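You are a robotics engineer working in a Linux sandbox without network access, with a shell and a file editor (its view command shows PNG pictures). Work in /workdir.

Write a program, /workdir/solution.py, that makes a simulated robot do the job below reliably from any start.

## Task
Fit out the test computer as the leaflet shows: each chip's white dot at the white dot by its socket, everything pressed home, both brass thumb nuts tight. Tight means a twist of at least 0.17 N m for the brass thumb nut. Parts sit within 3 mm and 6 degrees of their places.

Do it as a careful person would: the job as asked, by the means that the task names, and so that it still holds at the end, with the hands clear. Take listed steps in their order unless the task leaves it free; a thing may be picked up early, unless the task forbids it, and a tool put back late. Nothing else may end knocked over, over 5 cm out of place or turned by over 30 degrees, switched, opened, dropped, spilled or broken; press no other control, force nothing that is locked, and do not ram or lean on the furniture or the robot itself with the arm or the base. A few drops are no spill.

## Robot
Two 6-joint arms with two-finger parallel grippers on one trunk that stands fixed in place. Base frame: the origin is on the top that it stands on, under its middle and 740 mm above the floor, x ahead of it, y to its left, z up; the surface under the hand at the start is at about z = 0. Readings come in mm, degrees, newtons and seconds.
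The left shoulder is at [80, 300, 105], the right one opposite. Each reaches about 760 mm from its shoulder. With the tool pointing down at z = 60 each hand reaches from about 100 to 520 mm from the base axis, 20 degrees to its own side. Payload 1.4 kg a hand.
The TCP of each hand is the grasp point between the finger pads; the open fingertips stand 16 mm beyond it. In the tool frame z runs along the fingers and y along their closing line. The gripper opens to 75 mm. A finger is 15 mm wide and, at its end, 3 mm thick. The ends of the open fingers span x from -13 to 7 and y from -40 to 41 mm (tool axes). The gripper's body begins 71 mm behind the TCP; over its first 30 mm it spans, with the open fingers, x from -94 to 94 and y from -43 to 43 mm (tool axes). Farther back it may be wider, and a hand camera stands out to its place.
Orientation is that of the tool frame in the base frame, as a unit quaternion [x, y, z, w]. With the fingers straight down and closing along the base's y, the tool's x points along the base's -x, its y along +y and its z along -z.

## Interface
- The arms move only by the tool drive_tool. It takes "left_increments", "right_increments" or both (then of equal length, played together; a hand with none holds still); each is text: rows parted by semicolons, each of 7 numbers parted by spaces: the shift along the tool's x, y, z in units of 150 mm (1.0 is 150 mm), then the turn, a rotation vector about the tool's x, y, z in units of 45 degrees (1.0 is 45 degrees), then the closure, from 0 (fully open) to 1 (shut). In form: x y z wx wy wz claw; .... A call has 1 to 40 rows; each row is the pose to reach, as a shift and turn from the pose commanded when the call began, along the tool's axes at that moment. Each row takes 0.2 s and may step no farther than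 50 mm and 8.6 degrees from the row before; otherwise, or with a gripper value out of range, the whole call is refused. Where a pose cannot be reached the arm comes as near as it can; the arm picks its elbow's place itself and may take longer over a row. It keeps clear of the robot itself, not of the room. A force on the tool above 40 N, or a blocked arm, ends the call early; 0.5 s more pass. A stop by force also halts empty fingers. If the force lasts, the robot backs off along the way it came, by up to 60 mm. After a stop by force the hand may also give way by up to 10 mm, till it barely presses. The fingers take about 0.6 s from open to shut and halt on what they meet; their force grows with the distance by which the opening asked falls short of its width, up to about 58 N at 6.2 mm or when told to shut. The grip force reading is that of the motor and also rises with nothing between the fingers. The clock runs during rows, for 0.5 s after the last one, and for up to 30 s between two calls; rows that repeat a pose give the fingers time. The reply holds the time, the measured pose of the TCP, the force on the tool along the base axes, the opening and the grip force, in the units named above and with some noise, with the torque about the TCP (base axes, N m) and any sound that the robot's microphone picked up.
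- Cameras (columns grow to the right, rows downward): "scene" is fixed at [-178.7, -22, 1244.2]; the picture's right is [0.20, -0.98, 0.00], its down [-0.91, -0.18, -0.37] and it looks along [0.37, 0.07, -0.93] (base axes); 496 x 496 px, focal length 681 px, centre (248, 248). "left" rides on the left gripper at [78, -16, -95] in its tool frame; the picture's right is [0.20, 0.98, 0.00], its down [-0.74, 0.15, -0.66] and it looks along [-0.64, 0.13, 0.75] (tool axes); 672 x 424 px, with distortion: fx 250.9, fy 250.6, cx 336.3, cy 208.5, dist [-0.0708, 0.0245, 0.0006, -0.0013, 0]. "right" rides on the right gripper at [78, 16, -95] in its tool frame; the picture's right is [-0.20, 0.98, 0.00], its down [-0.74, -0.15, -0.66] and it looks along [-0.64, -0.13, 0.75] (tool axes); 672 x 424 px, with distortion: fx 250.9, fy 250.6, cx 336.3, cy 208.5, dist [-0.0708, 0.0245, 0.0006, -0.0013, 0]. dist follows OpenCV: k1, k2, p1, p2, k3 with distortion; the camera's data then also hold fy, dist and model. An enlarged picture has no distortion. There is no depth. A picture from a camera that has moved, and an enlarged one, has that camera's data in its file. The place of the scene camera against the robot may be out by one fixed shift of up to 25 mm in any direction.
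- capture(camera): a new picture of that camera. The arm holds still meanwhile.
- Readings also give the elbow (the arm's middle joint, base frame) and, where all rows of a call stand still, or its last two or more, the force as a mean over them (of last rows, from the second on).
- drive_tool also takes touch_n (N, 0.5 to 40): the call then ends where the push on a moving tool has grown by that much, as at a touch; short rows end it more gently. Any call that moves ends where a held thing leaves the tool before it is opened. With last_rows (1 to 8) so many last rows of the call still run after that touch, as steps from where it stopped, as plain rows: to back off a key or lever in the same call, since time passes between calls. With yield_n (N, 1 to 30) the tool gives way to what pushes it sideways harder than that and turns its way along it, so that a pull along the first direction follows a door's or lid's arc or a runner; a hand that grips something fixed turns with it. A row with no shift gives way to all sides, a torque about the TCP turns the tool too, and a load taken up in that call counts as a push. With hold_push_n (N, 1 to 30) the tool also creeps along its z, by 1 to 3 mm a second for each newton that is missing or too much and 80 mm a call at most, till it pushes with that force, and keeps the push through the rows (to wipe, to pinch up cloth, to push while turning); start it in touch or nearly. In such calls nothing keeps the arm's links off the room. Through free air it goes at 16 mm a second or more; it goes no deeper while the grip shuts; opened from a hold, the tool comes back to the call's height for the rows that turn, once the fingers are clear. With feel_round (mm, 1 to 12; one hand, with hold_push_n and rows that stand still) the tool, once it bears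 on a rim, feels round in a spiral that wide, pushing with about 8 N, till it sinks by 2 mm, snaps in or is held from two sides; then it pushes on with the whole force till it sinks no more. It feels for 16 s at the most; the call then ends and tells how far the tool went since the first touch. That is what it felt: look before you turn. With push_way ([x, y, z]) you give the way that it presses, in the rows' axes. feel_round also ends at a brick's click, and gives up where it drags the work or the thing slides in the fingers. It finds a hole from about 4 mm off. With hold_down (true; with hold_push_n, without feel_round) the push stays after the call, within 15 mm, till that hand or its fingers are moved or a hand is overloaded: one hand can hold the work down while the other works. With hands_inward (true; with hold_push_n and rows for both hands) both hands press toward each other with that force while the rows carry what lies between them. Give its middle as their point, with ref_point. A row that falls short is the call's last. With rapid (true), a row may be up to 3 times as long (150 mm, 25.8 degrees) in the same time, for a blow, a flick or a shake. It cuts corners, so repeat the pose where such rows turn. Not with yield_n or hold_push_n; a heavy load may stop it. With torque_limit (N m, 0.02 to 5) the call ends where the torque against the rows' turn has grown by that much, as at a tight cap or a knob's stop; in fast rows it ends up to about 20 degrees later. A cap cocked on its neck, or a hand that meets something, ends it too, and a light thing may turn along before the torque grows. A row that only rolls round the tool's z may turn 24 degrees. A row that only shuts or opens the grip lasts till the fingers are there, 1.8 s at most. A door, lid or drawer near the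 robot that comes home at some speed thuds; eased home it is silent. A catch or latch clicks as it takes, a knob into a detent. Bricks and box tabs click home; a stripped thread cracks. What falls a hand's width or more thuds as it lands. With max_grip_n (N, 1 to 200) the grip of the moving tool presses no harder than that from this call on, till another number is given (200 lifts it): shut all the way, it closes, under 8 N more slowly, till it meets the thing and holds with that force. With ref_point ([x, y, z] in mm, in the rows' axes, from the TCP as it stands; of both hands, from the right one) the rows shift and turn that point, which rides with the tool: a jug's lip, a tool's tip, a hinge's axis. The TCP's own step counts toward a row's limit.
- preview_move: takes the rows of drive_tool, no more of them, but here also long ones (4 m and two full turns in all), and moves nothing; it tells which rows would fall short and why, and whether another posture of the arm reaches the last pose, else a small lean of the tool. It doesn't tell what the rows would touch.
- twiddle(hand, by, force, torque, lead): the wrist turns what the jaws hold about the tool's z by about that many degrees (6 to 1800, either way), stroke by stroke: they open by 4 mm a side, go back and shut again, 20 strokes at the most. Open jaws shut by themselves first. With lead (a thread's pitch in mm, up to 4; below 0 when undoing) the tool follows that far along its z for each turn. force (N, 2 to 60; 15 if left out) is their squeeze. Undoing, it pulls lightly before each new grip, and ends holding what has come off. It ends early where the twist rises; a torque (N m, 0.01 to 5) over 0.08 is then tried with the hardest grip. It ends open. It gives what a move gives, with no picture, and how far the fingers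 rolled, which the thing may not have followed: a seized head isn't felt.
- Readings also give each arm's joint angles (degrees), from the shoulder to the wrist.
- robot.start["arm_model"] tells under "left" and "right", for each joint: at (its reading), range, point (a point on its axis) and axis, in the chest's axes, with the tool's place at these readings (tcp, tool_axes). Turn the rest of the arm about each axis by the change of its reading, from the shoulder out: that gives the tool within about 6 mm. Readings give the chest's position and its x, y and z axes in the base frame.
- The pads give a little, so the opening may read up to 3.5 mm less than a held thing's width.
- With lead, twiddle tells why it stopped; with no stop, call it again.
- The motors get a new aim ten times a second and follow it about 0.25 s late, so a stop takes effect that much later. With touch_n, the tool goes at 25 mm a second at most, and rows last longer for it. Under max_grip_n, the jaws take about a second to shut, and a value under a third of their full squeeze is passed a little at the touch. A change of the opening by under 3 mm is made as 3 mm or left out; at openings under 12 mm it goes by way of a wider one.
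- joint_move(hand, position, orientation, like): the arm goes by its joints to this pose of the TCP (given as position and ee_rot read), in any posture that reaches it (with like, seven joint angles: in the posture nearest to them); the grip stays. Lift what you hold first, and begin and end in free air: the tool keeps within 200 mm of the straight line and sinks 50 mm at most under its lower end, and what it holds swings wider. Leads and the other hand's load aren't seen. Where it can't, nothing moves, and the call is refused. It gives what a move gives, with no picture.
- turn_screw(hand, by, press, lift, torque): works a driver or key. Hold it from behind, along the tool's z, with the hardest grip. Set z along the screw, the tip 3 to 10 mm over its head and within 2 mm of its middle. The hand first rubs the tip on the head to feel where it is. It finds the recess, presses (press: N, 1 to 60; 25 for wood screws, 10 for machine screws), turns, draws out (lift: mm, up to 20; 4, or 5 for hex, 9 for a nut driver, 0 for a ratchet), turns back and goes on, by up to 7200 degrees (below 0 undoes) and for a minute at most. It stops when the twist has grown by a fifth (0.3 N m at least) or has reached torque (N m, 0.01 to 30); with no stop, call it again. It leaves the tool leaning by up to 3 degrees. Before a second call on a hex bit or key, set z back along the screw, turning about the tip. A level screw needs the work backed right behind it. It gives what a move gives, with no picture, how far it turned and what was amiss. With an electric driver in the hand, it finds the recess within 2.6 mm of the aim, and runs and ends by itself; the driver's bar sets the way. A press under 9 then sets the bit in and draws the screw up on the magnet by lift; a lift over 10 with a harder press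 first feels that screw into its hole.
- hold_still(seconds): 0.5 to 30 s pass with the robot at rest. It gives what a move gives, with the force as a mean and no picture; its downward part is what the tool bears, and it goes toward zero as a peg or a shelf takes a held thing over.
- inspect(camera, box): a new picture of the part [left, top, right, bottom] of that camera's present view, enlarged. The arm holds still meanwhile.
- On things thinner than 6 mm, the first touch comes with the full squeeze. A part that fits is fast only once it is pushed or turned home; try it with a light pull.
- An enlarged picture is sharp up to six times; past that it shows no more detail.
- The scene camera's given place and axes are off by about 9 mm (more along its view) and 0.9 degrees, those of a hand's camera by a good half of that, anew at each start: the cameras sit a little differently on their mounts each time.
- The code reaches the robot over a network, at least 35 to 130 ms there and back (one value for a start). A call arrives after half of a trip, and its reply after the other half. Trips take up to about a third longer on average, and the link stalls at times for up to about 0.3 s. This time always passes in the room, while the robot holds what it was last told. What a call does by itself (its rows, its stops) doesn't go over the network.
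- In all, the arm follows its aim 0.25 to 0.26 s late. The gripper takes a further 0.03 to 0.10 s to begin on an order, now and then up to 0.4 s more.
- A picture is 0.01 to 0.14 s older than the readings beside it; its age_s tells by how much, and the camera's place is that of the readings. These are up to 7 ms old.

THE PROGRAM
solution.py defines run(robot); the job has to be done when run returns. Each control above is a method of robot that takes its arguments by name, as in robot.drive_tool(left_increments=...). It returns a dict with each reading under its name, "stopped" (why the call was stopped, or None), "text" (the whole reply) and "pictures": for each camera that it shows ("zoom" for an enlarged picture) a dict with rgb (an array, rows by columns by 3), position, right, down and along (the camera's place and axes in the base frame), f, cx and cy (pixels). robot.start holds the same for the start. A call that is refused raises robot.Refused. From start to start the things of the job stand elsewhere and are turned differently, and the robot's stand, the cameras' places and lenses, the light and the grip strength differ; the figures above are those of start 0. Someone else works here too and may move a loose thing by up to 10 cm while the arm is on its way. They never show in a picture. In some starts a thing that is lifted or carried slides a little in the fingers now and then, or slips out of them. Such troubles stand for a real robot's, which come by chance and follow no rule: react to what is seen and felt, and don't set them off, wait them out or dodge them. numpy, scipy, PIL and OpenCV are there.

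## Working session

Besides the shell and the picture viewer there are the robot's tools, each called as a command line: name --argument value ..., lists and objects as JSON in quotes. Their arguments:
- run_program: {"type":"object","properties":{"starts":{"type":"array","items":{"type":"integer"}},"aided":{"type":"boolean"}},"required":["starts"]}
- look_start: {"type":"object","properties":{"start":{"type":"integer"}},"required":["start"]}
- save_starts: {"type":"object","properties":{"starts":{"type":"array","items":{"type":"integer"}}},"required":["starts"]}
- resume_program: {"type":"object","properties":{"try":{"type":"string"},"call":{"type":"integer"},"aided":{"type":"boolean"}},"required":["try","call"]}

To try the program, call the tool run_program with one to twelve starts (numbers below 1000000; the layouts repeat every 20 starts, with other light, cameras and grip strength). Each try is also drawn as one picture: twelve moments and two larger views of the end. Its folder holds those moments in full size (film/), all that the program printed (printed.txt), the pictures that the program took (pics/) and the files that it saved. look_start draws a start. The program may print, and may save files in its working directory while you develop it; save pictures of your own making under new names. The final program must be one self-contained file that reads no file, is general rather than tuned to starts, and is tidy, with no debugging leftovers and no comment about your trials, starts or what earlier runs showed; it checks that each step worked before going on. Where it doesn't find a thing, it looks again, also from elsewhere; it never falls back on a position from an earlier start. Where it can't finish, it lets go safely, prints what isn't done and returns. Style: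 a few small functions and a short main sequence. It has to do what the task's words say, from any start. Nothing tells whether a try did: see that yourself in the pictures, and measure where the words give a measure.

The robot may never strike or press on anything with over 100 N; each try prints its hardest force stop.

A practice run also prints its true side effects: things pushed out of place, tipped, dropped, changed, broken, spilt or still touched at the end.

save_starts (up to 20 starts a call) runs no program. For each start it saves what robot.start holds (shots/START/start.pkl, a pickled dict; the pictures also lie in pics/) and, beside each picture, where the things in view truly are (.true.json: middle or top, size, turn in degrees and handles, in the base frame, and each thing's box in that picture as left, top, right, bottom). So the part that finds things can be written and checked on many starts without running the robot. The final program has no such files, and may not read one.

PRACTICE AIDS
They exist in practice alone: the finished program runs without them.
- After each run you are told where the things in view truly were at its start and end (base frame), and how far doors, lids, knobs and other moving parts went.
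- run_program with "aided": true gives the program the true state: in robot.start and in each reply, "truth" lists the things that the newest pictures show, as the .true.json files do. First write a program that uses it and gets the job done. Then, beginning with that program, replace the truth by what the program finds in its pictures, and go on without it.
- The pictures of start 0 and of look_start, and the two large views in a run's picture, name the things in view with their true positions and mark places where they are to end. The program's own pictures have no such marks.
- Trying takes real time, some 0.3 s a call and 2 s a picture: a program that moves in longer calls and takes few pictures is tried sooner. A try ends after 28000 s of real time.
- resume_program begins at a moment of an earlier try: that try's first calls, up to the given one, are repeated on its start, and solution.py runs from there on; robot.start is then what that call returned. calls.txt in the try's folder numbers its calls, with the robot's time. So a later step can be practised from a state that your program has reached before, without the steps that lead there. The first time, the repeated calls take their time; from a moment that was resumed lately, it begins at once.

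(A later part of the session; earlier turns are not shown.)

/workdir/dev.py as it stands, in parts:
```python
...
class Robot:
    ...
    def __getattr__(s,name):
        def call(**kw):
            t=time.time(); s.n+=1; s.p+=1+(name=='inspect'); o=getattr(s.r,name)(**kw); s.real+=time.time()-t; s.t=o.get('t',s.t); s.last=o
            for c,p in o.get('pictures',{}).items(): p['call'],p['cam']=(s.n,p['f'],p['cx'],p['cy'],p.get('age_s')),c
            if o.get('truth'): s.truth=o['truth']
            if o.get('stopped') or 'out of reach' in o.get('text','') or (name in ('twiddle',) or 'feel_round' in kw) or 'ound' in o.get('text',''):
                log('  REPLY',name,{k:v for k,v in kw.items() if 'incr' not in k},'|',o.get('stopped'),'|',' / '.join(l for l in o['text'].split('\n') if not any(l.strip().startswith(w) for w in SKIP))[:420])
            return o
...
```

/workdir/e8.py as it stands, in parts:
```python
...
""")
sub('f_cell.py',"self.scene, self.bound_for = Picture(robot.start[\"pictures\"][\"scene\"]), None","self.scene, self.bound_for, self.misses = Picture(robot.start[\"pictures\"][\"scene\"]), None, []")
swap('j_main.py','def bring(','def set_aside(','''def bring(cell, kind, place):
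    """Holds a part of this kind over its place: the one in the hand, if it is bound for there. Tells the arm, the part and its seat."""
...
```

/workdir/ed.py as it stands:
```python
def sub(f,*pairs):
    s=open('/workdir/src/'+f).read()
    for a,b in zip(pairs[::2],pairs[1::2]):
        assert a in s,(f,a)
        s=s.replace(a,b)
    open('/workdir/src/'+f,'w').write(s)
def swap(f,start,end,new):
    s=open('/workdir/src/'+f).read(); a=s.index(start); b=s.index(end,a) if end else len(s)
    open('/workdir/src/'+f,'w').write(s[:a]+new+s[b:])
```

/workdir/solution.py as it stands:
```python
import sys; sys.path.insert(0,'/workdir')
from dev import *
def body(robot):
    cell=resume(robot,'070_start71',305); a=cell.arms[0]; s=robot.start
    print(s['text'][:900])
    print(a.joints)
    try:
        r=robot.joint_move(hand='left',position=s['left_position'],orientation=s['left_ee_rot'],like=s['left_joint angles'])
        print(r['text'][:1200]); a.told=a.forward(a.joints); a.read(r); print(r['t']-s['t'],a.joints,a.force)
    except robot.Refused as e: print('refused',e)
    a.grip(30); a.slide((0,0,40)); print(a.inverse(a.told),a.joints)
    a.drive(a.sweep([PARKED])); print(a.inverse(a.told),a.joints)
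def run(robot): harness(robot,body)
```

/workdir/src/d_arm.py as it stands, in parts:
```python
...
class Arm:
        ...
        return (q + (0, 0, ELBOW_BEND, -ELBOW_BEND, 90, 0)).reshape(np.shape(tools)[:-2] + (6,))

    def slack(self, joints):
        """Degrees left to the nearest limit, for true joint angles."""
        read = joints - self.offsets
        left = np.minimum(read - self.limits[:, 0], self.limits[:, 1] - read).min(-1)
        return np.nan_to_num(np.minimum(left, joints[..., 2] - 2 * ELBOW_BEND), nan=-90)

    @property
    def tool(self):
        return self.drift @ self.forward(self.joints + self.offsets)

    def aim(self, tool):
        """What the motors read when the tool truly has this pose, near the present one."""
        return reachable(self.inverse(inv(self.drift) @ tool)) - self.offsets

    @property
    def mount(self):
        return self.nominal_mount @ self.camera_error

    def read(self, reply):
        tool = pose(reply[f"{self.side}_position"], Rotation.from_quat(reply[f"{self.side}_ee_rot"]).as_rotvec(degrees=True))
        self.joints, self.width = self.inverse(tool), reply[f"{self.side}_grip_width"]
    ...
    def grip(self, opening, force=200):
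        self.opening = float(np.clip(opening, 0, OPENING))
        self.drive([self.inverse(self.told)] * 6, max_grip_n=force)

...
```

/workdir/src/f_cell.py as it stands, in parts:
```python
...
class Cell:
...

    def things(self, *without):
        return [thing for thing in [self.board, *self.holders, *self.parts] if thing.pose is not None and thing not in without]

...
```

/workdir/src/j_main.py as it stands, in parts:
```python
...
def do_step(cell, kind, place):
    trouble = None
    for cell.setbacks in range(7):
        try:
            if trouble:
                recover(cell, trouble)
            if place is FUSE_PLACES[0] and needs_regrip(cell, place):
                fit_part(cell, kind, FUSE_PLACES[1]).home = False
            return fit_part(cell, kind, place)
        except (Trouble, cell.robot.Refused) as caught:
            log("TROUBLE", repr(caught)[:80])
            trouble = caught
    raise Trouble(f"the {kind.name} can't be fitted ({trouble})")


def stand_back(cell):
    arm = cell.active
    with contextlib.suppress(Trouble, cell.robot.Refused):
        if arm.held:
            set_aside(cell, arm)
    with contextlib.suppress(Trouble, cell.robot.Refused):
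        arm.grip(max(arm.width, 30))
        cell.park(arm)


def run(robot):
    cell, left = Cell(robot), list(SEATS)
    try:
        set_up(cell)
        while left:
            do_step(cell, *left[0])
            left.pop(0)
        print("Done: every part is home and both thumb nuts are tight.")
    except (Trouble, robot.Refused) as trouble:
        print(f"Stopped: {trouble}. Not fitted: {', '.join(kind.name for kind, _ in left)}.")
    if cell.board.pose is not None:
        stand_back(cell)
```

```bash
cd /workdir && python - <<'E'
from ed import *
sub('j_main.py','except (Trouble, cell.robot.Refused) as caught:','except cell.troubles as caught:',
'''    with contextlib.suppress(Trouble, cell.robot.Refused):
        if arm.held''','''    with contextlib.suppress(*cell.troubles):
        if arm.held''','''    with contextlib.suppress(Trouble, cell.robot.Refused):
        arm.grip(max''','''    with contextlib.suppress(*cell.troubles):
        arm.grip(max''','except (Trouble, robot.Refused) as trouble:','except cell.troubles as trouble:')
sub('f_cell.py','''
    def things(self, *without):''','''
    @property
    def troubles(self):
        """What a step may end with: a failed check, a refused call, or a search or sum that has no result."""
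        return Trouble, self.robot.Refused, ValueError, IndexError

    def things(self, *without):''')
E
sed -i "s/or 'ound' in o.get('text',''):/or any(w in o.get('text','') for w in ('ound','crack','thud')):/" dev.py
cp old/sol_full.py solution.py && python -c "import core"; cat src/g_survey.py
```

```text
# ---------------------------------------------------------------- finding things

AREA = np.array([(u, v, 0) for u in range(-385, 386, 35) for v in range(-370, 191, 35)])
LOOKOUTS = np.array([(swing, *bend, pitch, yaw, roll) for swing, bend, pitch, yaw, roll in itertools.product(
    range(-140, 141, 20), ((-20, 85), (-15, 120), (0, 90), (15, 90), (25, 60), (35, 60)), (35, 60, 83), (70, 90, 110), (-100, -50, 0, 50, 100))])


def fitted_as(part):
    return FUSE if part.kind is LYING_FUSE else part.kind


def missing(cell):
    """The holders and kinds of parts that are yet to be found."""
    wanted = Counter(kind for kind, _ in SEATS) - Counter(map(fitted_as, cell.parts))
    return [shape for shape in (TRAY, RACK) if all(holder.shape is not shape for holder in cell.holders)] + list(wanted.elements())


def in_view(arm, cameras, points):
    """For each camera pose and point, from 0 to 1: how well the point shows past the fingers."""
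    offsets = points - cameras[:, None, :3, 3]
    x, y, z = np.moveaxis(offsets @ cameras[:, :3, :3], -1, 0)
    distance, (wide, high) = norm(offsets, axis=2), arm.lens.centre / arm.lens.f * 0.9
    shown = (abs(x) < wide * z) & (abs(y) < high * z) & ((y < -0.15 * z) | (abs(x) > 0.8 * z))
    return shown * np.clip((520 - distance) / 120, 0, 1) * np.clip(-offsets[..., 2] / distance / 0.2 - 2.8, 0, 1)


def resting(relief, part, eye):
    """The poses along the line of sight in which a part would rest on what is there, the nearest to this one first."""
    ray = part.pose[:3, 3] - eye
    shifts = np.outer(np.arange(-25, 25, 0.25), ray / -ray[2])
    sunk = np.r_[False, relief.intrusion(carry(part.pose, part.kind.skin) + shifts[1:, None], 0) > 0.3, True]
    return [pose(shift) @ part.pose for shift in sorted(shifts[np.diff(sunk.astype(int)) > 0], key=norm)]


def alone(relief, part):
    """Whether a part lies on the table, with nothing beside it that it could lean on."""
    return part.pose[2, 3] < 1 and relief.intrusion(carry(raised(part.pose, -part.pose[2, 3]), part.kind.skin), 1) <= MARGINS[1] + 2


def admit(cell, part):
    """Adds a part to the known ones, if such a one is missing and there is room for it."""
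    if fitted_as(part) in missing(cell) and all(within(part, other, (0.5, 0.5, -1)).mean() < 0.1 for other in cell.parts):
        log("FOUND", part.kind.name, "stock" if part.holder else "loose", gap(np.eye(4), inv(part.holder.pose) @ part.pose if part.holder else part.pose))
        cell.parts.append(part)


def middle_of(kind):
    return pose(kind.shape.bounds[0].mean(0))


def in_full_view(arm, picture, part):
    pixels = picture.pixels(carry(part.pose, part.kind.skin))
    return np.mean(picture.holds(pixels) & (cast(picture, pixels, arm.hand(picture))[2] < 0)) > 0.93


def fit_holder(cell, arm, holder, doubt):
    picture = arm.look(corners_of(holder, 3 * doubt))
    found = fit(picture, [holder, Thing(COVER[holder.shape], holder.pose)], arm.hand(picture) + cell.things(holder),
                (doubt, doubt, 0.5, 0.3, 0.3, doubt * 0.6), tries=10, enough=0.8)
    return picture, found


def find_holder(cell, arm, holder, least):
    _, found = fit_holder(cell, arm, holder, 7)
    if found.score > least and found.count > 150:
        cell.shift(holder, found.motion)
        cell.holders.append(holder)


def find_stock(cell, arm, holder, least):
    """Looks for the missing parts in the places that this holder has for them."""
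    picture, found = fit_holder(cell, arm, holder, 3)
    if found.score < 0.65 or found.count < 100:
        return
    picture.pose = cell.shift(holder, found.motion) @ inv(found.motion) @ picture.pose
    others, wanted = arm.hand(picture) + cell.things(), missing(cell)
    guesses = [Part(kind, holder.pose @ place, holder) for kind, place in STOCK[holder.shape] if kind in wanted]
    fits = [(fit(picture, [part], others, PLAY[holder.shape]), part) for part in guesses if in_full_view(arm, picture, part)]
    for found, part in sorted(fits, key=lambda pair: -pair[0].score):
        part.pose = found.motion @ part.pose
        if found.score > least and found.count > 40 and right_colour(picture, part, arm.hand(picture) + cell.things()):
            log("score", part.kind.name, found.score, found.count)
            admit(cell, part)


def fit_loose(cell, arm, picture, part, guesses):
    """Gives the part the pose that fits best, from guesses with their doubt and its frame, either way round.

    Tells the score, and by how much the other way round falls short of it."""
    others, middle, ways = arm.hand(picture) + cell.things(part), middle_of(part.kind), []
    for turn in (0, 180) if part.kind in (LYING_FUSE, *CHIPS) else (0,):
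        fits = []
        for guess, doubt, frame in guesses:
            guess = guess @ middle @ flat(0, 0, 0, turn) @ inv(middle)
            found = fit(picture, [Thing(part.shape, guess)], others, doubt, frame, 8, 0.85)
            fits.append((found.score * (found.count > 25), found.motion @ guess))
        ways.append(max(fits, key=lambda pair: pair[0]))
    score, part.pose = max(ways, key=lambda pair: pair[0])
    log("score", part.kind.name, [round(way[0], 2) for way in ways], gap(np.eye(4), part.pose))
    return score * right_colour(picture, part, others), abs(score - (min(way[0] for way in ways) if ways[1:] else 0))


def find_loose(cell, arm, part, least):
    """Looks closely at a place where a part may lie: flat on the table, else on or against another thing."""
    picture, relief, middle = arm.look(corners_of(part, 15)), Relief(cell.things()), middle_of(part.kind)
    span, part.seen_from = 0.6 * np.ptp(part.kind.skin, axis=0).max() + 15, picture.pose[:3, 3]
    _, part.pose = next(spot(picture, part.shape, part.pose @ flat(*middle[:2, 3]), span, 0.7), (0, part.pose))
    if in_full_view(arm, picture, part):
        guesses = [(guess, (3, 3, 3, *[0.5 if alone(relief, Part(part.kind, guess)) else 12] * 2, 6), guess @ middle)
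                   for guess in resting(relief, part, part.seen_from)[:3]]
        if fit_loose(cell, arm, picture, part, guesses)[0] > least - 0.2:
            part.pose = resting(relief, part, part.seen_from)[0]
            admit(cell, part)


def parallax(part, eyes):
    """The sine of the angle between the first line of sight to a part and those from these places."""
    first, rays = part.seen_from - part.pose[:3, 3], eyes - part.pose[:3, 3]
    return norm(np.cross(first, rays), axis=-1) / norm(first) / norm(rays, axis=-1)


def confirm(cell, arm, part, least):
    """A second look at a loose part, from elsewhere, tells how far off along the first line of sight it lies."""
    picture, middle = arm.look(corners_of(part, 15)), part.pose @ middle_of(part.kind)
    if not in_full_view(arm, picture, part):
        return
    frame = pose(middle[:3, 3], Rotation.align_vectors([part.seen_from - middle[:3, 3]], [(0, 0, 1)])[0].as_rotvec(degrees=True))
    relief = Relief(cell.things(part))
    level = alone(relief, part)
    guess = (part.pose, (4, 4, 2, 0.5, 0.5, 4), middle) if level else (part.pose, (1.5, 1.5, 7, 8, 8, 8), frame)
    score, lead = fit_loose(cell, arm, picture, part, [guess])
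    if score < least - 0.25:
        log("DROPPED", part.kind.name)
        cell.parts.remove(part)
        return
    rest = resting(relief, part, picture.pose[:3, 3])[0]
    part.pose = rest if level or abs(part.pose[2, 3] - rest[2, 3]) < 2.5 or part.pose[2, 3] < 0 else part.pose
    part.seen_from = None if lead > 0.1 else picture.pose[:3, 3]
    log("CONFIRMED", part.kind.name, level, gap(np.eye(4), part.pose))


def candidates(cell, arm, picture, shape, turn):
    """Likely places on the table that no known thing accounts for."""
    screens = arm.hand(picture) + [Thing(ROOM, cell.board.pose), Thing(STANDS, np.eye(4))]
    for score, place in itertools.islice(spot(picture, shape, cell.board.pose @ flat(0, -90), 480, 2, turn), 30):
        middle = carry(place, shape.bounds[0].mean(0))
        near = norm(carry(cell.board.pose, AREA) - middle, axis=1).min() < 35 and norm(middle - picture.pose[:3, 3]) < 520
        _, paint, (seen,) = cast(picture, picture.pixels(middle[None]), screens + cell.things())
        on_top = seen >= len(screens) and score > 0.3 and likeness(np.log(paint[0, :3] + DARK), shape.paints[0]) < 0.3
        if score > 0.15 and near and (seen < 0 or on_top):
            log("candidate", score, middle, seen)
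            yield place


def unsure(cell):
    return [part for part in cell.parts if part.seen_from is not None]


def lacking(cell):
    """The known holders that may hold a missing part."""
    return [holder for holder in cell.holders if any(kind in missing(cell) for kind, _ in STOCK[holder.shape])]


def search(cell, arm, least):
    """Looks for all that is missing in the present view; a fit has to have about the least score."""
    picture = arm.view([0, 0, *map(int, arm.lens.size)])
    found = fit(picture, [cell.board], arm.hand(picture) + cell.things(cell.board), (2, 2, 2, 0.7, 0.7, 0.7), picture.pose, 4)
    if found.score > 0.5 and found.count > 60:
        arm.drift, picture.pose = inv(found.motion) @ arm.drift, inv(found.motion) @ picture.pose
    for shape in (RACK, TRAY):
        for place in itertools.islice(candidates(cell, arm, picture, shape, 45), 3 * (shape in missing(cell))):
            if shape in missing(cell):
                find_holder(cell, arm, Thing(shape, place), least)
    for holder in cell.holders:
        shown = in_view(arm, picture.pose[None], carry(holder.pose, holder.shape.points[::20])).mean()
        if shown > 0.3:
            find_stock(cell, arm, holder, least)
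        if shown > 0.7:
            cell.searched.add(holder.shape)
    for part in unsure(cell):
        if in_view(arm, picture.pose[None], part.pose[None, :3, 3]) > 0.7 and parallax(part, picture.pose[:3, 3]) > 0.3:
            confirm(cell, arm, part, least)
    for part in cell.dropped:
        if fitted_as(part) in missing(cell) and in_view(arm, picture.pose[None], part.pose[None, :3, 3]) > 0.7:
            find_loose(cell, arm, Part(part.kind, part.pose), least)
    for kind in (BAR, SINK, NUT, FUSE, *CHIPS * (TRAY in cell.searched)):
        loose = LYING_FUSE if kind is FUSE else kind
        for place in itertools.islice(candidates(cell, arm, picture, loose.shape, 90), 3 * (kind in missing(cell))):
            if kind in missing(cell):
                find_loose(cell, arm, Part(loose, place), least)


def survey(cell, enough, around):
    """Looks over the table from one place after another, first around this point, till enough() holds."""
    points = carry(cell.board.pose, AREA)
    need = 0.1 + np.exp(-(norm(points - around, axis=1) / 250) ** 2)
    lookouts = list(itertools.product(cell.arms, LOOKOUTS))
    cameras = np.concatenate([arm.forward(LOOKOUTS) @ arm.mount for arm in cell.arms])
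    views, eyes, fresh = in_view(cell.arms[0], cameras, points), cameras[:, :3, 3], np.ones(len(cameras))
    for count in range(20):
        if enough() and not unsure(cell):
            return
        focus = sum(0.8 ** count * (norm(points - holder.pose[:3, 3], axis=1) < 100) for holder in lacking(cell))
        merit = views @ (need + focus) * (not enough())
        for part in unsure(cell):
            shown = in_view(cell.arms[0], cameras, corners_of(part, 15)).min(1) * np.clip(parallax(part, eyes) / 0.15 - 2, 0, 1)
            merit += shown * 2000 / norm(eyes - part.pose[:3, 3], axis=1)
        merit *= fresh * np.repeat((1, 0.7) if cell.active.side == "right" else (1, 0.4), len(LOOKOUTS))
        relief = cell.relief()
        best = next(k for k in np.argsort(-merit) if intrusion(lookouts[k][0], lookouts[k][1][None], relief, OPENING, wide=True)[0] == 0)
        arm, joints = lookouts[best]
        fresh *= 1 - np.exp(-(norm(eyes - eyes[best], axis=1) / 30) ** 2)
        cell.take_up(arm)
        if cell.try_travel(arm, joints):
            log("LOOKOUT", arm.side, joints)
            search(cell, arm, max(0.8 - 0.02 * count, 0.6))
            need *= 1 - 0.75 * views[best]


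def fallen(cell, part):
    """A part as it would lie, had it fallen straight down."""
    kind, spot_below = LYING_FUSE if part.kind is FUSE else part.kind, flat(*part.pose[:2, 3], 0, heading(part.pose[:, 0]))
    return Part(kind, raised(spot_below, Relief(cell.things()).intrusion(carry(spot_below, kind.skin), 0)))


def look_for(cell, gone, around):
    """Forgets where a thing was, with all that was in it, and finds whatever is missing."""
    cell.parts = [part for part in cell.parts if gone is None or gone not in (part, part.holder)]
    cell.holders = [holder for holder in cell.holders if holder is not gone]
    cell.dropped = [fallen(cell, gone)] if isinstance(gone, Part) and gone.arm and gone.kind not in (MEMORY, *CARDS) else []
    survey(cell, lambda: not missing(cell), around)
```

run_program --starts '[80,81,82,83,84,85,86,87,88,89,90,91]' --aided true

```text
start 80: the program ran to its end; ended at 2178 s after 1059 calls; force stops 1, the hardest at 40 N; side effects: none; picture: runs/072_start80/film.png
truly, at the start (base frame, mm): card clamp bar middle [471.0, 128.0, 4.0], turned -160.0 degrees; processor chip middle [260.0, 240.0, 16.0], turned -68.0 degrees; video chip middle [328.0, 312.0, 16.0], turned 112.0 degrees; test rom chip middle [232.0, 308.0, 16.0], turned 112.0 degrees; test rom chip middle [276.0, 319.0, 16.0], turned -68.0 degrees; clock chip middle [338.0, 227.0, 9.0], turned 161.0 degrees; heat sink middle [466.0, 234.0, 6.0], turned -108.0 degrees; blade fuse middle [135.0, 266.0, 3.0], turned -176.0 degrees; blade fuse middle [367.0, 178.0, 3.0], turned -164.0 degrees; memory module middle [184.0, -258.0, 20.0], turned -79.0 degrees; memory module middle [211.0, -252.0, 20.0], turned -79.0 degrees; memory module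 middle [239.0, -247.0, 20.0], turned -79.0 degrees; memory module middle [266.0, -242.0, 20.0], turned -79.0 degrees; blue plug-in card middle [335.0, -229.0, 41.0], turned -79.0 degrees; yellow plug-in card middle [368.0, -222.0, 41.0], turned -79.0 degrees; red plug-in card middle [301.0, -235.0, 41.0], turned -79.0 degrees
truly, at the end (base frame, mm): card clamp bar middle [361.0, 84.0, 90.0], turned -90.0 degrees; processor chip middle [277.0, 118.0, 20.0], turned -90.0 degrees; video chip middle [277.0, 46.0, 20.0], turned -90.0 degrees; test rom chip middle [277.0, -67.0, 20.0], turned -89.0 degrees; test rom chip middle [277.0, -16.0, 20.0], turned -90.0 degrees; clock chip middle [237.0, 122.0, 23.0], turned -90.0 degrees; heat sink middle [277.0, 46.0, 29.0], turned -91.0 degrees; blade fuse middle [239.0, 14.0, 27.0], turned -90.0 degrees; blade fuse middle [239.0, 56.0, 27.0], turned -90.0 degrees; memory module middle [328.0, -38.0, 29.0], turned -90.0 degrees; memory module middle [352.0, -38.0, 29.0], turned -90.0 degrees; memory module middle [376.0, -38.0, 29.0], turned -90.0 degrees; memory module middle [400.0, -38.0, 29.0], turned -90.0 degrees; blue plug-in card middle [334.0, 85.0, 52.0], turned -90.0 degrees; yellow plug-in card middle [360.0, 85.0, 52.0], turned -90.0 degrees; red plug-in card middle [386.0, 85.0, 52.0], turned -90.0 degrees
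steps done 18
calls 1059 robot s 2178 real 1574 (in calls 988) cpu 187

start 81: the program ran to its end; ended at 2360 s after 1151 calls; force stops 0; side effects: none; picture: runs/072_start81/film.png
truly, at the start (base frame, mm): card clamp bar middle [478.0, 422.0, 4.0], turned 16.0 degrees; processor chip middle [226.0, 520.0, 16.0], turned -89.0 degrees; video chip middle [315.0, 562.0, 16.0], turned 91.0 degrees; test rom chip middle [225.0, 594.0, 16.0], turned 91.0 degrees; test rom chip middle [270.0, 588.0, 16.0], turned -89.0 degrees; clock chip middle [271.0, 520.0, 18.0], turned -89.0 degrees; heat sink middle [453.0, 664.0, 6.0], turned -21.0 degrees; blade fuse middle [290.0, 693.0, 3.0], turned 10.0 degrees; blade fuse middle [359.0, 486.0, 6.0], turned 92.0 degrees; memory module middle [157.0, 103.0, 20.0], turned -97.0 degrees; memory module middle [185.0, 100.0, 20.0], turned -97.0 degrees; memory module middle [212.0, 97.0, 20.0], turned -97.0 degrees; memory module middle [240.0, 94.0, 20.0], turned -97.0 degrees; blue plug-in card middle [309.0, 86.0, 41.0], turned -97.0 degrees; yellow plug-in card middle [343.0, 82.0, 41.0], turned -97.0 degrees; red plug-in card middle [276.0, 90.0, 41.0], turned -97.0 degrees
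truly, at the end (base frame, mm): card clamp bar middle [361.0, 385.0, 90.0], turned -90.0 degrees; processor chip middle [277.0, 418.0, 20.0], turned -90.0 degrees; video chip middle [277.0, 346.0, 20.0], turned -90.0 degrees; test rom chip middle [277.0, 284.0, 20.0], turned -90.0 degrees; test rom chip middle [277.0, 233.0, 20.0], turned -90.0 degrees; clock chip middle [237.0, 422.0, 23.0], turned -90.0 degrees; heat sink middle [277.0, 346.0, 29.0], turned 90.0 degrees; blade fuse middle [239.0, 356.0, 27.0], turned 90.0 degrees; blade fuse middle [239.0, 314.0, 27.0], turned -90.0 degrees; memory module middle [328.0, 262.0, 29.0], turned -90.0 degrees; memory module middle [376.0, 262.0, 29.0], turned -90.0 degrees; memory module middle [400.0, 262.0, 29.0], turned -90.0 degrees; memory module middle [352.0, 262.0, 29.0], turned -90.0 degrees; blue plug-in card middle [334.0, 385.0, 52.0], turned -90.0 degrees; yellow plug-in card middle [360.0, 385.0, 52.0], turned -90.0 degrees; red plug-in card middle [386.0, 385.0, 52.0], turned -90.0 degrees
steps done 18
calls 1151 robot s 2360 real 1717 (in calls 1045) cpu 226

start 82: the program ran to its end; ended at 2033 s after 1025 calls; force stops 0; side effects: none; picture: runs/072_start82/film.png
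truly, at the start (base frame, mm): card clamp bar middle [479.0, 227.0, 4.0], turned -16.0 degrees; processor chip middle [255.0, 386.0, 16.0], turned -83.0 degrees; video chip middle [340.0, 438.0, 16.0], turned 97.0 degrees; test rom chip middle [246.0, 459.0, 16.0], turned 97.0 degrees; test rom chip middle [292.0, 458.0, 16.0], turned -83.0 degrees; clock chip middle [300.0, 390.0, 18.0], turned -83.0 degrees; heat sink middle [81.0, 447.0, 6.0], turned 29.0 degrees; blade fuse middle [146.0, 128.0, 3.0], turned 146.0 degrees; blade fuse middle [358.0, 357.0, 3.0], turned 45.0 degrees; memory module middle [158.0, -41.0, 20.0], turned -96.0 degrees; memory module middle [186.0, -44.0, 20.0], turned -96.0 degrees; memory module middle [214.0, -47.0, 20.0], turned -96.0 degrees; memory module middle [242.0, -50.0, 20.0], turned -96.0 degrees; blue plug-in card middle [311.0, -57.0, 41.0], turned -96.0 degrees; yellow plug-in card middle [345.0, -61.0, 41.0], turned -96.0 degrees; red plug-in card middle [277.0, -54.0, 41.0], turned -96.0 degrees
truly, at the end (base frame, mm): card clamp bar middle [361.0, 235.0, 90.0], turned -90.0 degrees; processor chip middle [277.0, 268.0, 20.0], turned -90.0 degrees; video chip middle [277.0, 196.0, 20.0], turned -90.0 degrees; test rom chip middle [277.0, 134.0, 20.0], turned -90.0 degrees; test rom chip middle [277.0, 83.0, 20.0], turned -90.0 degrees; clock chip middle [237.0, 272.0, 23.0], turned -90.0 degrees; heat sink middle [277.0, 196.0, 29.0], turned -90.0 degrees; blade fuse middle [239.0, 206.0, 27.0], turned 90.0 degrees; blade fuse middle [239.0, 164.0, 27.0], turned 90.0 degrees; memory module middle [400.0, 112.0, 29.0], turned -90.0 degrees; memory module middle [376.0, 112.0, 29.0], turned -90.0 degrees;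 memory module middle [352.0, 112.0, 29.0], turned -90.0 degrees; memory module middle [328.0, 112.0, 29.0], turned -90.0 degrees; blue plug-in card middle [334.0, 235.0, 52.0], turned -90.0 degrees; yellow plug-in card middle [360.0, 235.0, 52.0], turned -90.0 degrees; red plug-in card middle [386.0, 235.0, 52.0], turned -90.0 degrees
steps done 18
calls 1025 robot s 2034 real 1509 (in calls 911) cpu 188

start 83: the program ran to its end; ended at 2019 s after 990 calls; force stops 0; side effects: none; picture: runs/072_start83/film.png
truly, at the start (base frame, mm): card clamp bar middle [488.0, 53.0, 4.0], turned 132.0 degrees; processor chip middle [203.0, 541.0, 16.0], turned -102.0 degrees; video chip middle [299.0, 563.0, 16.0], turned 78.0 degrees; test rom chip middle [217.0, 614.0, 16.0], turned 78.0 degrees; test rom chip middle [260.0, 598.0, 16.0], turned -102.0 degrees; clock chip middle [246.0, 531.0, 18.0], turned -102.0 degrees; heat sink middle [456.0, 429.0, 6.0], turned -64.0 degrees; blade fuse middle [165.0, 352.0, 3.0], turned -64.0 degrees; blade fuse middle [437.0, 571.0, 3.0], turned -161.0 degrees; memory module middle [164.0, 63.0, 20.0], turned -83.0 degrees; memory module middle [191.0, 67.0, 20.0], turned -83.0 degrees; memory module middle [219.0, 70.0, 20.0], turned -83.0 degrees; memory module middle [247.0, 74.0, 20.0], turned -83.0 degrees; blue plug-in card middle [316.0, 83.0, 41.0], turned -83.0 degrees; yellow plug-in card middle [350.0, 87.0, 41.0], turned -83.0 degrees; red plug-in card middle [282.0, 79.0, 41.0], turned -83.0 degrees
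truly, at the end (base frame, mm): card clamp bar middle [361.0, 385.0, 90.0], turned 90.0 degrees; processor chip middle [277.0, 418.0, 20.0], turned -90.0 degrees; video chip middle [277.0, 346.0, 20.0], turned -90.0 degrees; test rom chip middle [277.0, 233.0, 20.0], turned -90.0 degrees; test rom chip middle [277.0, 284.0, 20.0], turned -90.0 degrees; clock chip middle [237.0, 422.0, 23.0], turned -90.0 degrees; heat sink middle [277.0, 346.0, 29.0], turned 90.0 degrees; blade fuse middle [239.0, 314.0, 27.0], turned -90.0 degrees; blade fuse middle [239.0, 357.0, 27.0], turned -90.0 degrees; memory module middle [400.0, 262.0, 29.0], turned -90.0 degrees; memory module middle [376.0, 262.0, 29.0], turned -90.0 degrees; memory module middle [352.0, 263.0, 29.0], turned -90.0 degrees; memory module middle [328.0, 262.0, 29.0], turned -90.0 degrees; blue plug-in card middle [334.0, 385.0, 52.0], turned -90.0 degrees; yellow plug-in card middle [360.0, 385.0, 52.0], turned -90.0 degrees; red plug-in card middle [386.0, 385.0, 52.0], turned -90.0 degrees
steps done 18
calls 990 robot s 2019 real 1500 (in calls 908) cpu 184

start 84: the program ran to its end; ended at 2368 s after 1077 calls; force stops 0; side effects: none; picture: runs/072_start84/film.png
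truly, at the start (base frame, mm): card clamp bar middle [463.0, 92.0, 4.0], turned 8.0 degrees; processor chip middle [235.0, 256.0, 16.0], turned -101.0 degrees; video chip middle [331.0, 280.0, 16.0], turned 79.0 degrees; test rom chip middle [249.0, 329.0, 16.0], turned 79.0 degrees; test rom chip middle [292.0, 314.0, 16.0], turned -101.0 degrees; clock chip middle [279.0, 247.0, 18.0], turned -101.0 degrees; heat sink middle [532.0, 330.0, 6.0], turned -73.0 degrees; blade fuse middle [467.0, 247.0, 3.0], turned 121.0 degrees; blade fuse middle [155.0, 254.0, 3.0], turned -51.0 degrees; memory module middle [189.0, -211.0, 20.0], turned -85.0 degrees; memory module middle [217.0, -209.0, 20.0], turned -85.0 degrees; memory module middle [245.0, -207.0, 20.0], turned -85.0 degrees; memory module middle [273.0, -204.0, 20.0], turned -85.0 degrees; blue plug-in card middle [342.0, -199.0, 41.0], turned -85.0 degrees; yellow plug-in card middle [376.0, -196.0, 41.0], turned -85.0 degrees; red plug-in card middle [308.0, -201.0, 41.0], turned -85.0 degrees
truly, at the end (base frame, mm): card clamp bar middle [362.0, 85.0, 90.0], turned 90.0 degrees; processor chip middle [277.0, 118.0, 20.0], turned -90.0 degrees; video chip middle [277.0, 46.0, 20.0], turned -90.0 degrees; test rom chip middle [277.0, -16.0, 20.0], turned -90.0 degrees; test rom chip middle [277.0, -67.0, 20.0], turned -90.0 degrees; clock chip middle [237.0, 122.0, 22.0], turned -89.0 degrees; heat sink middle [277.0, 46.0, 29.0], turned -90.0 degrees; blade fuse middle [239.0, 56.0, 27.0], turned 90.0 degrees; blade fuse middle [239.0, 14.0, 27.0], turned -90.0 degrees; memory module middle [328.0, -38.0, 29.0], turned -90.0 degrees; memory module middle [352.0, -38.0, 29.0], turned -90.0 degrees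; memory module middle [376.0, -38.0, 29.0], turned -90.0 degrees; memory module middle [400.0, -38.0, 29.0], turned -90.0 degrees; blue plug-in card middle [334.0, 85.0, 52.0], turned -90.0 degrees; yellow plug-in card middle [360.0, 85.0, 52.0], turned -90.0 degrees; red plug-in card middle [386.0, 85.0, 52.0], turned -90.0 degrees
steps done 18
calls 1077 robot s 2368 real 1720 (in calls 1047) cpu 223

start 85: the program ran to its end; ended at 2572 s after 1238 calls; force stops 0; side effects: none; picture: runs/072_start85/film.png
truly, at the start (base frame, mm): card clamp bar middle [464.0, 65.0, 4.0], turned -12.0 degrees; processor chip middle [233.0, 273.0, 16.0], turned -97.0 degrees; video chip middle [328.0, 302.0, 16.0], turned 83.0 degrees; test rom chip middle [243.0, 346.0, 16.0], turned 83.0 degrees; test rom chip middle [287.0, 334.0, 16.0], turned -97.0 degrees; clock chip middle [278.0, 266.0, 18.0], turned -97.0 degrees; heat sink middle [487.0, 285.0, 6.0], turned -128.0 degrees; blade fuse middle [489.0, 213.0, 3.0], turned 84.0 degrees; blade fuse middle [86.0, 84.0, 3.0], turned 151.0 degrees; memory module middle [269.0, -258.0, 20.0], turned -74.0 degrees; memory module middle [295.0, -251.0, 20.0], turned -74.0 degrees; memory module middle [322.0, -243.0, 20.0], turned -74.0 degrees; memory module middle [349.0, -235.0, 20.0], turned -74.0 degrees; blue plug-in card middle [416.0, -216.0, 41.0], turned -74.0 degrees; yellow plug-in card middle [449.0, -206.0, 41.0], turned -74.0 degrees; red plug-in card middle [384.0, -225.0, 41.0], turned -74.0 degrees
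truly, at the end (base frame, mm): card clamp bar middle [360.0, 85.0, 90.0], turned 90.0 degrees; processor chip middle [277.0, 118.0, 20.0], turned -90.0 degrees; video chip middle [277.0, 46.0, 20.0], turned -90.0 degrees; test rom chip middle [277.0, -67.0, 20.0], turned -90.0 degrees; test rom chip middle [277.0, -16.0, 20.0], turned -90.0 degrees; clock chip middle [237.0, 122.0, 23.0], turned -90.0 degrees; heat sink middle [277.0, 46.0, 29.0], turned 90.0 degrees; blade fuse middle [239.0, 14.0, 27.0], turned 90.0 degrees; blade fuse middle [239.0, 56.0, 27.0], turned -90.0 degrees; memory module middle [328.0, -38.0, 29.0], turned -90.0 degrees; memory module middle [352.0, -38.0, 29.0], turned -90.0 degrees; memory module middle [400.0, -38.0, 29.0], turned -90.0 degrees; memory module middle [376.0, -38.0, 29.0], turned -90.0 degrees; blue plug-in card middle [334.0, 85.0, 52.0], turned -90.0 degrees; yellow plug-in card middle [360.0, 85.0, 52.0], turned -90.0 degrees; red plug-in card middle [386.0, 85.0, 52.0], turned -90.0 degrees
steps done 18
calls 1238 robot s 2572 real 1763 (in calls 1119) cpu 225

start 86: the program ran to its end; ended at 2291 s after 1103 calls; force stops 2, the hardest at 40 N; side effects: none; picture: runs/072_start86/film.png
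truly, at the start (base frame, mm): card clamp bar middle [451.0, 63.0, 4.0], turned 2.0 degrees; processor chip middle [203.0, 226.0, 16.0], turned -93.0 degrees; video chip middle [295.0, 262.0, 16.0], turned 87.0 degrees; test rom chip middle [207.0, 300.0, 16.0], turned 87.0 degrees; test rom chip middle [251.0, 290.0, 16.0], turned -93.0 degrees; clock chip middle [248.0, 222.0, 18.0], turned -93.0 degrees; heat sink middle [459.0, 330.0, 6.0], turned 49.0 degrees; blade fuse middle [147.0, 27.0, 3.0], turned 143.0 degrees; blade fuse middle [151.0, 112.0, 3.0], turned 65.0 degrees; memory module middle [146.0, -208.0, 20.0], turned -89.0 degrees; memory module middle [174.0, -208.0, 20.0], turned -89.0 degrees; memory module middle [202.0, -208.0, 20.0], turned -89.0 degrees; memory module middle [230.0, -208.0, 20.0], turned -89.0 degrees; blue plug-in card middle [300.0, -207.0, 41.0], turned -89.0 degrees; yellow plug-in card middle [334.0, -207.0, 41.0], turned -89.0 degrees; red plug-in card middle [266.0, -207.0, 41.0], turned -89.0 degrees
truly, at the end (base frame, mm): card clamp bar middle [360.0, 85.0, 90.0], turned 90.0 degrees; processor chip middle [277.0, 118.0, 20.0], turned -90.0 degrees; test rom chip middle [277.0, -67.0, 20.0], turned -90.0 degrees; test rom chip middle [277.0, -16.0, 20.0], turned -90.0 degrees; clock chip middle [237.0, 122.0, 23.0], turned -90.0 degrees; heat sink middle [277.0, 46.0, 29.0], turned -90.0 degrees; blade fuse middle [239.0, 14.0, 27.0], turned 90.0 degrees; blade fuse middle [239.0, 56.0, 27.0], turned 90.0 degrees; memory module middle [328.0, -38.0, 29.0], turned -90.0 degrees; memory module middle [352.0, -38.0, 29.0], turned -90.0 degrees; memory module middle [376.0, -38.0, 29.0], turned -90.0 degrees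; memory module middle [400.0, -37.0, 29.0], turned -90.0 degrees; blue plug-in card middle [334.0, 85.0, 52.0], turned -90.0 degrees; yellow plug-in card middle [360.0, 85.0, 52.0], turned -90.0 degrees; red plug-in card middle [386.0, 85.0, 52.0], turned -90.0 degrees; brass thumb nut middle [410.0, 86.0, 101.0], turned -71.0 degrees
steps done 18
calls 1103 robot s 2291 real 1623 (in calls 1030) cpu 198

start 87: the program ran to its end; ended at 2182 s after 1060 calls; force stops 0; side effects: none; picture: runs/072_start87/film.png
truly, at the start (base frame, mm): card clamp bar middle [471.0, 41.0, 4.0], turned -23.0 degrees; processor chip middle [243.0, 260.0, 16.0], turned -87.0 degrees; video chip middle [331.0, 305.0, 16.0], turned 93.0 degrees; test rom chip middle [240.0, 334.0, 16.0], turned 93.0 degrees; test rom chip middle [285.0, 329.0, 16.0], turned -87.0 degrees; clock chip middle [312.0, 244.0, 19.0], turned 154.0 degrees; heat sink middle [475.0, 259.0, 6.0], turned 94.0 degrees; blade fuse middle [180.0, 313.0, 3.0], turned -113.0 degrees; blade fuse middle [92.0, 89.0, 3.0], turned 68.0 degrees; memory module middle [202.0, -192.0, 20.0], turned -98.0 degrees; memory module middle [230.0, -195.0, 20.0], turned -98.0 degrees; memory module middle [257.0, -199.0, 20.0], turned -98.0 degrees; memory module middle [285.0, -203.0, 20.0], turned -98.0 degrees; blue plug-in card middle [354.0, -212.0, 41.0], turned -98.0 degrees; yellow plug-in card middle [388.0, -217.0, 41.0], turned -98.0 degrees; red plug-in card middle [321.0, -208.0, 41.0], turned -98.0 degrees
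truly, at the end (base frame, mm): card clamp bar middle [362.0, 85.0, 90.0], turned 90.0 degrees; processor chip middle [277.0, 118.0, 20.0], turned -90.0 degrees; video chip middle [277.0, 46.0, 20.0], turned -90.0 degrees; test rom chip middle [277.0, -67.0, 20.0], turned -90.0 degrees; test rom chip middle [277.0, -16.0, 20.0], turned -90.0 degrees; clock chip middle [237.0, 122.0, 23.0], turned -90.0 degrees; heat sink middle [277.0, 46.0, 29.0], turned -90.0 degrees; blade fuse middle [239.0, 14.0, 27.0], turned -90.0 degrees; blade fuse middle [239.0, 56.0, 27.0], turned -90.0 degrees; memory module middle [328.0, -38.0, 29.0], turned -90.0 degrees; memory module middle [352.0, -38.0, 29.0], turned -90.0 degrees; memory module middle [376.0, -38.0, 29.0], turned -90.0 degrees; memory module middle [400.0, -38.0, 29.0], turned -90.0 degrees; blue plug-in card middle [334.0, 85.0, 52.0], turned -90.0 degrees; yellow plug-in card middle [360.0, 85.0, 52.0], turned -90.0 degrees; red plug-in card middle [386.0, 85.0, 52.0], turned -90.0 degrees
steps done 18
calls 1060 robot s 2182 real 1624 (in calls 996) cpu 210

start 88: the program ran to its end; ended at 2227 s after 1141 calls; force stops 0; side effects: none; picture: runs/072_start88/film.png
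truly, at the start (base frame, mm): card clamp bar middle [472.0, 277.0, 4.0], turned 11.0 degrees; processor chip middle [240.0, 422.0, 16.0], turned -90.0 degrees; video chip middle [330.0, 463.0, 16.0], turned 90.0 degrees; test rom chip middle [240.0, 496.0, 16.0], turned 90.0 degrees; test rom chip middle [285.0, 489.0, 16.0], turned -90.0 degrees; clock chip middle [305.0, 407.0, 12.0], turned 106.0 degrees; heat sink middle [463.0, 471.0, 6.0], turned -91.0 degrees; blade fuse middle [328.0, 574.0, 3.0], turned -137.0 degrees; blade fuse middle [273.0, 568.0, 3.0], turned 95.0 degrees; memory module middle [218.0, -53.0, 20.0], turned -76.0 degrees; memory module middle [245.0, -46.0, 20.0], turned -76.0 degrees; memory module middle [272.0, -40.0, 20.0], turned -76.0 degrees; memory module middle [300.0, -33.0, 20.0], turned -76.0 degrees; blue plug-in card middle [367.0, -17.0, 41.0], turned -76.0 degrees; yellow plug-in card middle [400.0, -9.0, 41.0], turned -76.0 degrees; red plug-in card middle [334.0, -25.0, 41.0], turned -76.0 degrees
truly, at the end (base frame, mm): card clamp bar middle [362.0, 285.0, 90.0], turned -90.0 degrees; processor chip middle [277.0, 318.0, 20.0], turned -90.0 degrees; video chip middle [277.0, 246.0, 20.0], turned -90.0 degrees; test rom chip middle [277.0, 184.0, 20.0], turned -90.0 degrees; test rom chip middle [277.0, 133.0, 20.0], turned -90.0 degrees; clock chip middle [237.0, 322.0, 23.0], turned -90.0 degrees; heat sink middle [277.0, 246.0, 29.0], turned -90.0 degrees; blade fuse middle [239.0, 256.0, 27.0], turned 90.0 degrees; blade fuse middle [239.0, 214.0, 27.0], turned 90.0 degrees; memory module middle [400.0, 162.0, 29.0], turned -90.0 degrees; memory module middle [376.0, 162.0, 29.0], turned -90.0 degrees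; memory module middle [352.0, 162.0, 29.0], turned -90.0 degrees; memory module middle [328.0, 162.0, 29.0], turned -90.0 degrees; blue plug-in card middle [334.0, 285.0, 52.0], turned -90.0 degrees; yellow plug-in card middle [360.0, 285.0, 52.0], turned -90.0 degrees; red plug-in card middle [386.0, 285.0, 52.0], turned -90.0 degrees
steps done 18
calls 1141 robot s 2227 real 1641 (in calls 1015) cpu 209

start 89: the program ran to its end; ended at 2467 s after 1169 calls; force stops 0; side effects: none; picture: runs/072_start89/film.png
truly, at the start (base frame, mm): card clamp bar middle [466.0, 159.0, 4.0], turned 174.0 degrees; processor chip middle [240.0, 222.0, 16.0], turned -90.0 degrees; video chip middle [330.0, 263.0, 16.0], turned 90.0 degrees; test rom chip middle [240.0, 296.0, 16.0], turned 90.0 degrees; test rom chip middle [285.0, 289.0, 16.0], turned -90.0 degrees; clock chip middle [285.0, 221.0, 18.0], turned -90.0 degrees; heat sink middle [340.0, 380.0, 6.0], turned 10.0 degrees; blade fuse middle [129.0, 319.0, 3.0], turned 87.0 degrees; blade fuse middle [363.0, 181.0, 3.0], turned -69.0 degrees; memory module middle [180.0, -194.0, 20.0], turned -102.0 degrees; memory module middle [208.0, -200.0, 20.0], turned -102.0 degrees; memory module middle [235.0, -206.0, 20.0], turned -102.0 degrees; memory module middle [262.0, -211.0, 20.0], turned -102.0 degrees; blue plug-in card middle [331.0, -225.0, 41.0], turned -102.0 degrees; yellow plug-in card middle [364.0, -232.0, 41.0], turned -102.0 degrees; red plug-in card middle [297.0, -219.0, 41.0], turned -102.0 degrees
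truly, at the end (base frame, mm): card clamp bar middle [360.0, 85.0, 90.0], turned -90.0 degrees; processor chip middle [277.0, 118.0, 20.0], turned -90.0 degrees; video chip middle [277.0, 46.0, 20.0], turned -90.0 degrees; test rom chip middle [277.0, -67.0, 20.0], turned -90.0 degrees; test rom chip middle [277.0, -16.0, 20.0], turned -90.0 degrees; clock chip middle [237.0, 122.0, 23.0], turned -90.0 degrees; heat sink middle [277.0, 46.0, 29.0], turned -90.0 degrees; blade fuse middle [239.0, 56.0, 27.0], turned 90.0 degrees; blade fuse middle [239.0, 14.0, 27.0], turned -90.0 degrees; memory module middle [328.0, -38.0, 29.0], turned -90.0 degrees; memory module middle [352.0, -38.0, 29.0], turned -90.0 degrees; memory module middle [376.0, -38.0, 29.0], turned -90.0 degrees; memory module middle [400.0, -38.0, 29.0], turned -90.0 degrees; blue plug-in card middle [334.0, 85.0, 52.0], turned -90.0 degrees; yellow plug-in card middle [360.0, 85.0, 52.0], turned -90.0 degrees; red plug-in card middle [386.0, 85.0, 52.0], turned -90.0 degrees
steps done 18
calls 1169 robot s 2467 real 1686 (in calls 1076) cpu 207

start 90: the program ran to its end; ended at 2350 s after 1201 calls; force stops 0; side effects: none; picture: runs/072_start90/film.png
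truly, at the start (base frame, mm): card clamp bar middle [467.0, 375.0, 4.0], turned 6.0 degrees; processor chip middle [123.0, 545.0, 16.0], turned -96.0 degrees; video chip middle [217.0, 575.0, 16.0], turned 84.0 degrees; test rom chip middle [131.0, 618.0, 16.0], turned 84.0 degrees; test rom chip middle [175.0, 606.0, 16.0], turned -96.0 degrees; clock chip middle [168.0, 539.0, 18.0], turned -96.0 degrees; heat sink middle [132.0, 379.0, 6.0], turned 172.0 degrees; blade fuse middle [134.0, 691.0, 3.0], turned -45.0 degrees; blade fuse middle [227.0, 492.0, 4.0], turned -166.0 degrees; memory module middle [181.0, 64.0, 20.0], turned -86.0 degrees; memory module middle [209.0, 66.0, 20.0], turned -86.0 degrees; memory module middle [237.0, 68.0, 20.0], turned -86.0 degrees; memory module middle [265.0, 71.0, 20.0], turned -86.0 degrees; blue plug-in card middle [334.0, 76.0, 41.0], turned -86.0 degrees; yellow plug-in card middle [368.0, 78.0, 41.0], turned -86.0 degrees; red plug-in card middle [301.0, 73.0, 41.0], turned -86.0 degrees
truly, at the end (base frame, mm): card clamp bar middle [361.0, 386.0, 90.0], turned -90.0 degrees; processor chip middle [277.0, 418.0, 20.0], turned -90.0 degrees; video chip middle [277.0, 346.0, 20.0], turned -90.0 degrees; test rom chip middle [277.0, 284.0, 20.0], turned -90.0 degrees; clock chip middle [237.0, 422.0, 23.0], turned -90.0 degrees; heat sink middle [277.0, 346.0, 29.0], turned -90.0 degrees; blade fuse middle [239.0, 314.0, 27.0], turned -90.0 degrees; blade fuse middle [239.0, 356.0, 27.0], turned 90.0 degrees; memory module middle [376.0, 262.0, 29.0], turned -90.0 degrees; memory module middle [400.0, 262.0, 29.0], turned -90.0 degrees; memory module middle [352.0, 262.0, 29.0], turned -90.0 degrees; memory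 module middle [328.0, 262.0, 29.0], turned -90.0 degrees; blue plug-in card middle [334.0, 385.0, 52.0], turned -90.0 degrees; yellow plug-in card middle [360.0, 385.0, 52.0], turned -90.0 degrees; red plug-in card middle [386.0, 385.0, 52.0], turned -90.0 degrees; brass thumb nut middle [410.0, 385.0, 101.0], turned -58.0 degrees
steps done 18
calls 1201 robot s 2350 real 1689 (in calls 1047) cpu 218

start 91: the program ran to its end; ended at 2258 s after 1095 calls; force stops 0; side effects: none; picture: runs/072_start91/film.png
truly, at the start (base frame, mm): card clamp bar middle [83.0, 100.0, 4.0], turned 127.0 degrees; processor chip middle [172.0, 376.0, 16.0], turned -83.0 degrees; video chip middle [257.0, 427.0, 16.0], turned 97.0 degrees; test rom chip middle [164.0, 449.0, 16.0], turned 97.0 degrees; test rom chip middle [209.0, 448.0, 16.0], turned -83.0 degrees; heat sink middle [413.0, 299.0, 6.0], turned -165.0 degrees; blade fuse middle [-23.0, 412.0, 3.0], turned -52.0 degrees; blade fuse middle [126.0, 233.0, 3.0], turned 89.0 degrees; memory module middle [167.0, -54.0, 20.0], turned -108.0 degrees; memory module middle [194.0, -63.0, 20.0], turned -108.0 degrees; memory module middle [221.0, -71.0, 20.0], turned -108.0 degrees; memory module middle [247.0, -80.0, 20.0], turned -108.0 degrees; blue plug-in card middle [314.0, -101.0, 41.0], turned -108.0 degrees; yellow plug-in card middle [346.0, -111.0, 41.0], turned -108.0 degrees; red plug-in card middle [281.0, -91.0, 41.0], turned -108.0 degrees; brass thumb nut middle [403.0, 111.0, 7.0], turned -23.0 degrees
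truly, at the end (base frame, mm): card clamp bar middle [311.0, 235.0, 90.0], turned -90.0 degrees; processor chip middle [227.0, 268.0, 20.0], turned -90.0 degrees; test rom chip middle [227.0, 134.0, 20.0], turned -90.0 degrees; test rom chip middle [227.0, 83.0, 20.0], turned -90.0 degrees; clock chip middle [187.0, 272.0, 23.0], turned -90.0 degrees; heat sink middle [227.0, 196.0, 29.0], turned 90.0 degrees; blade fuse middle [189.0, 164.0, 27.0], turned -90.0 degrees; blade fuse middle [189.0, 206.0, 27.0], turned 90.0 degrees; memory module middle [350.0, 112.0, 29.0], turned -90.0 degrees; memory module middle [326.0, 112.0, 29.0], turned -90.0 degrees; memory module middle [302.0, 112.0, 29.0], turned -90.0 degrees; memory module middle [278.0, 112.0, 29.0], turned -90.0 degrees; blue plug-in card middle [284.0, 235.0, 52.0], turned -90.0 degrees; yellow plug-in card middle [310.0, 235.0, 52.0], turned -90.0 degrees; red plug-in card middle [336.0, 235.0, 52.0], turned -90.0 degrees; brass thumb nut middle [360.0, 235.0, 101.0], turned 138.0 degrees
steps done 18
calls 1095 robot s 2258 real 1691 (in calls 985) cpu 246
```

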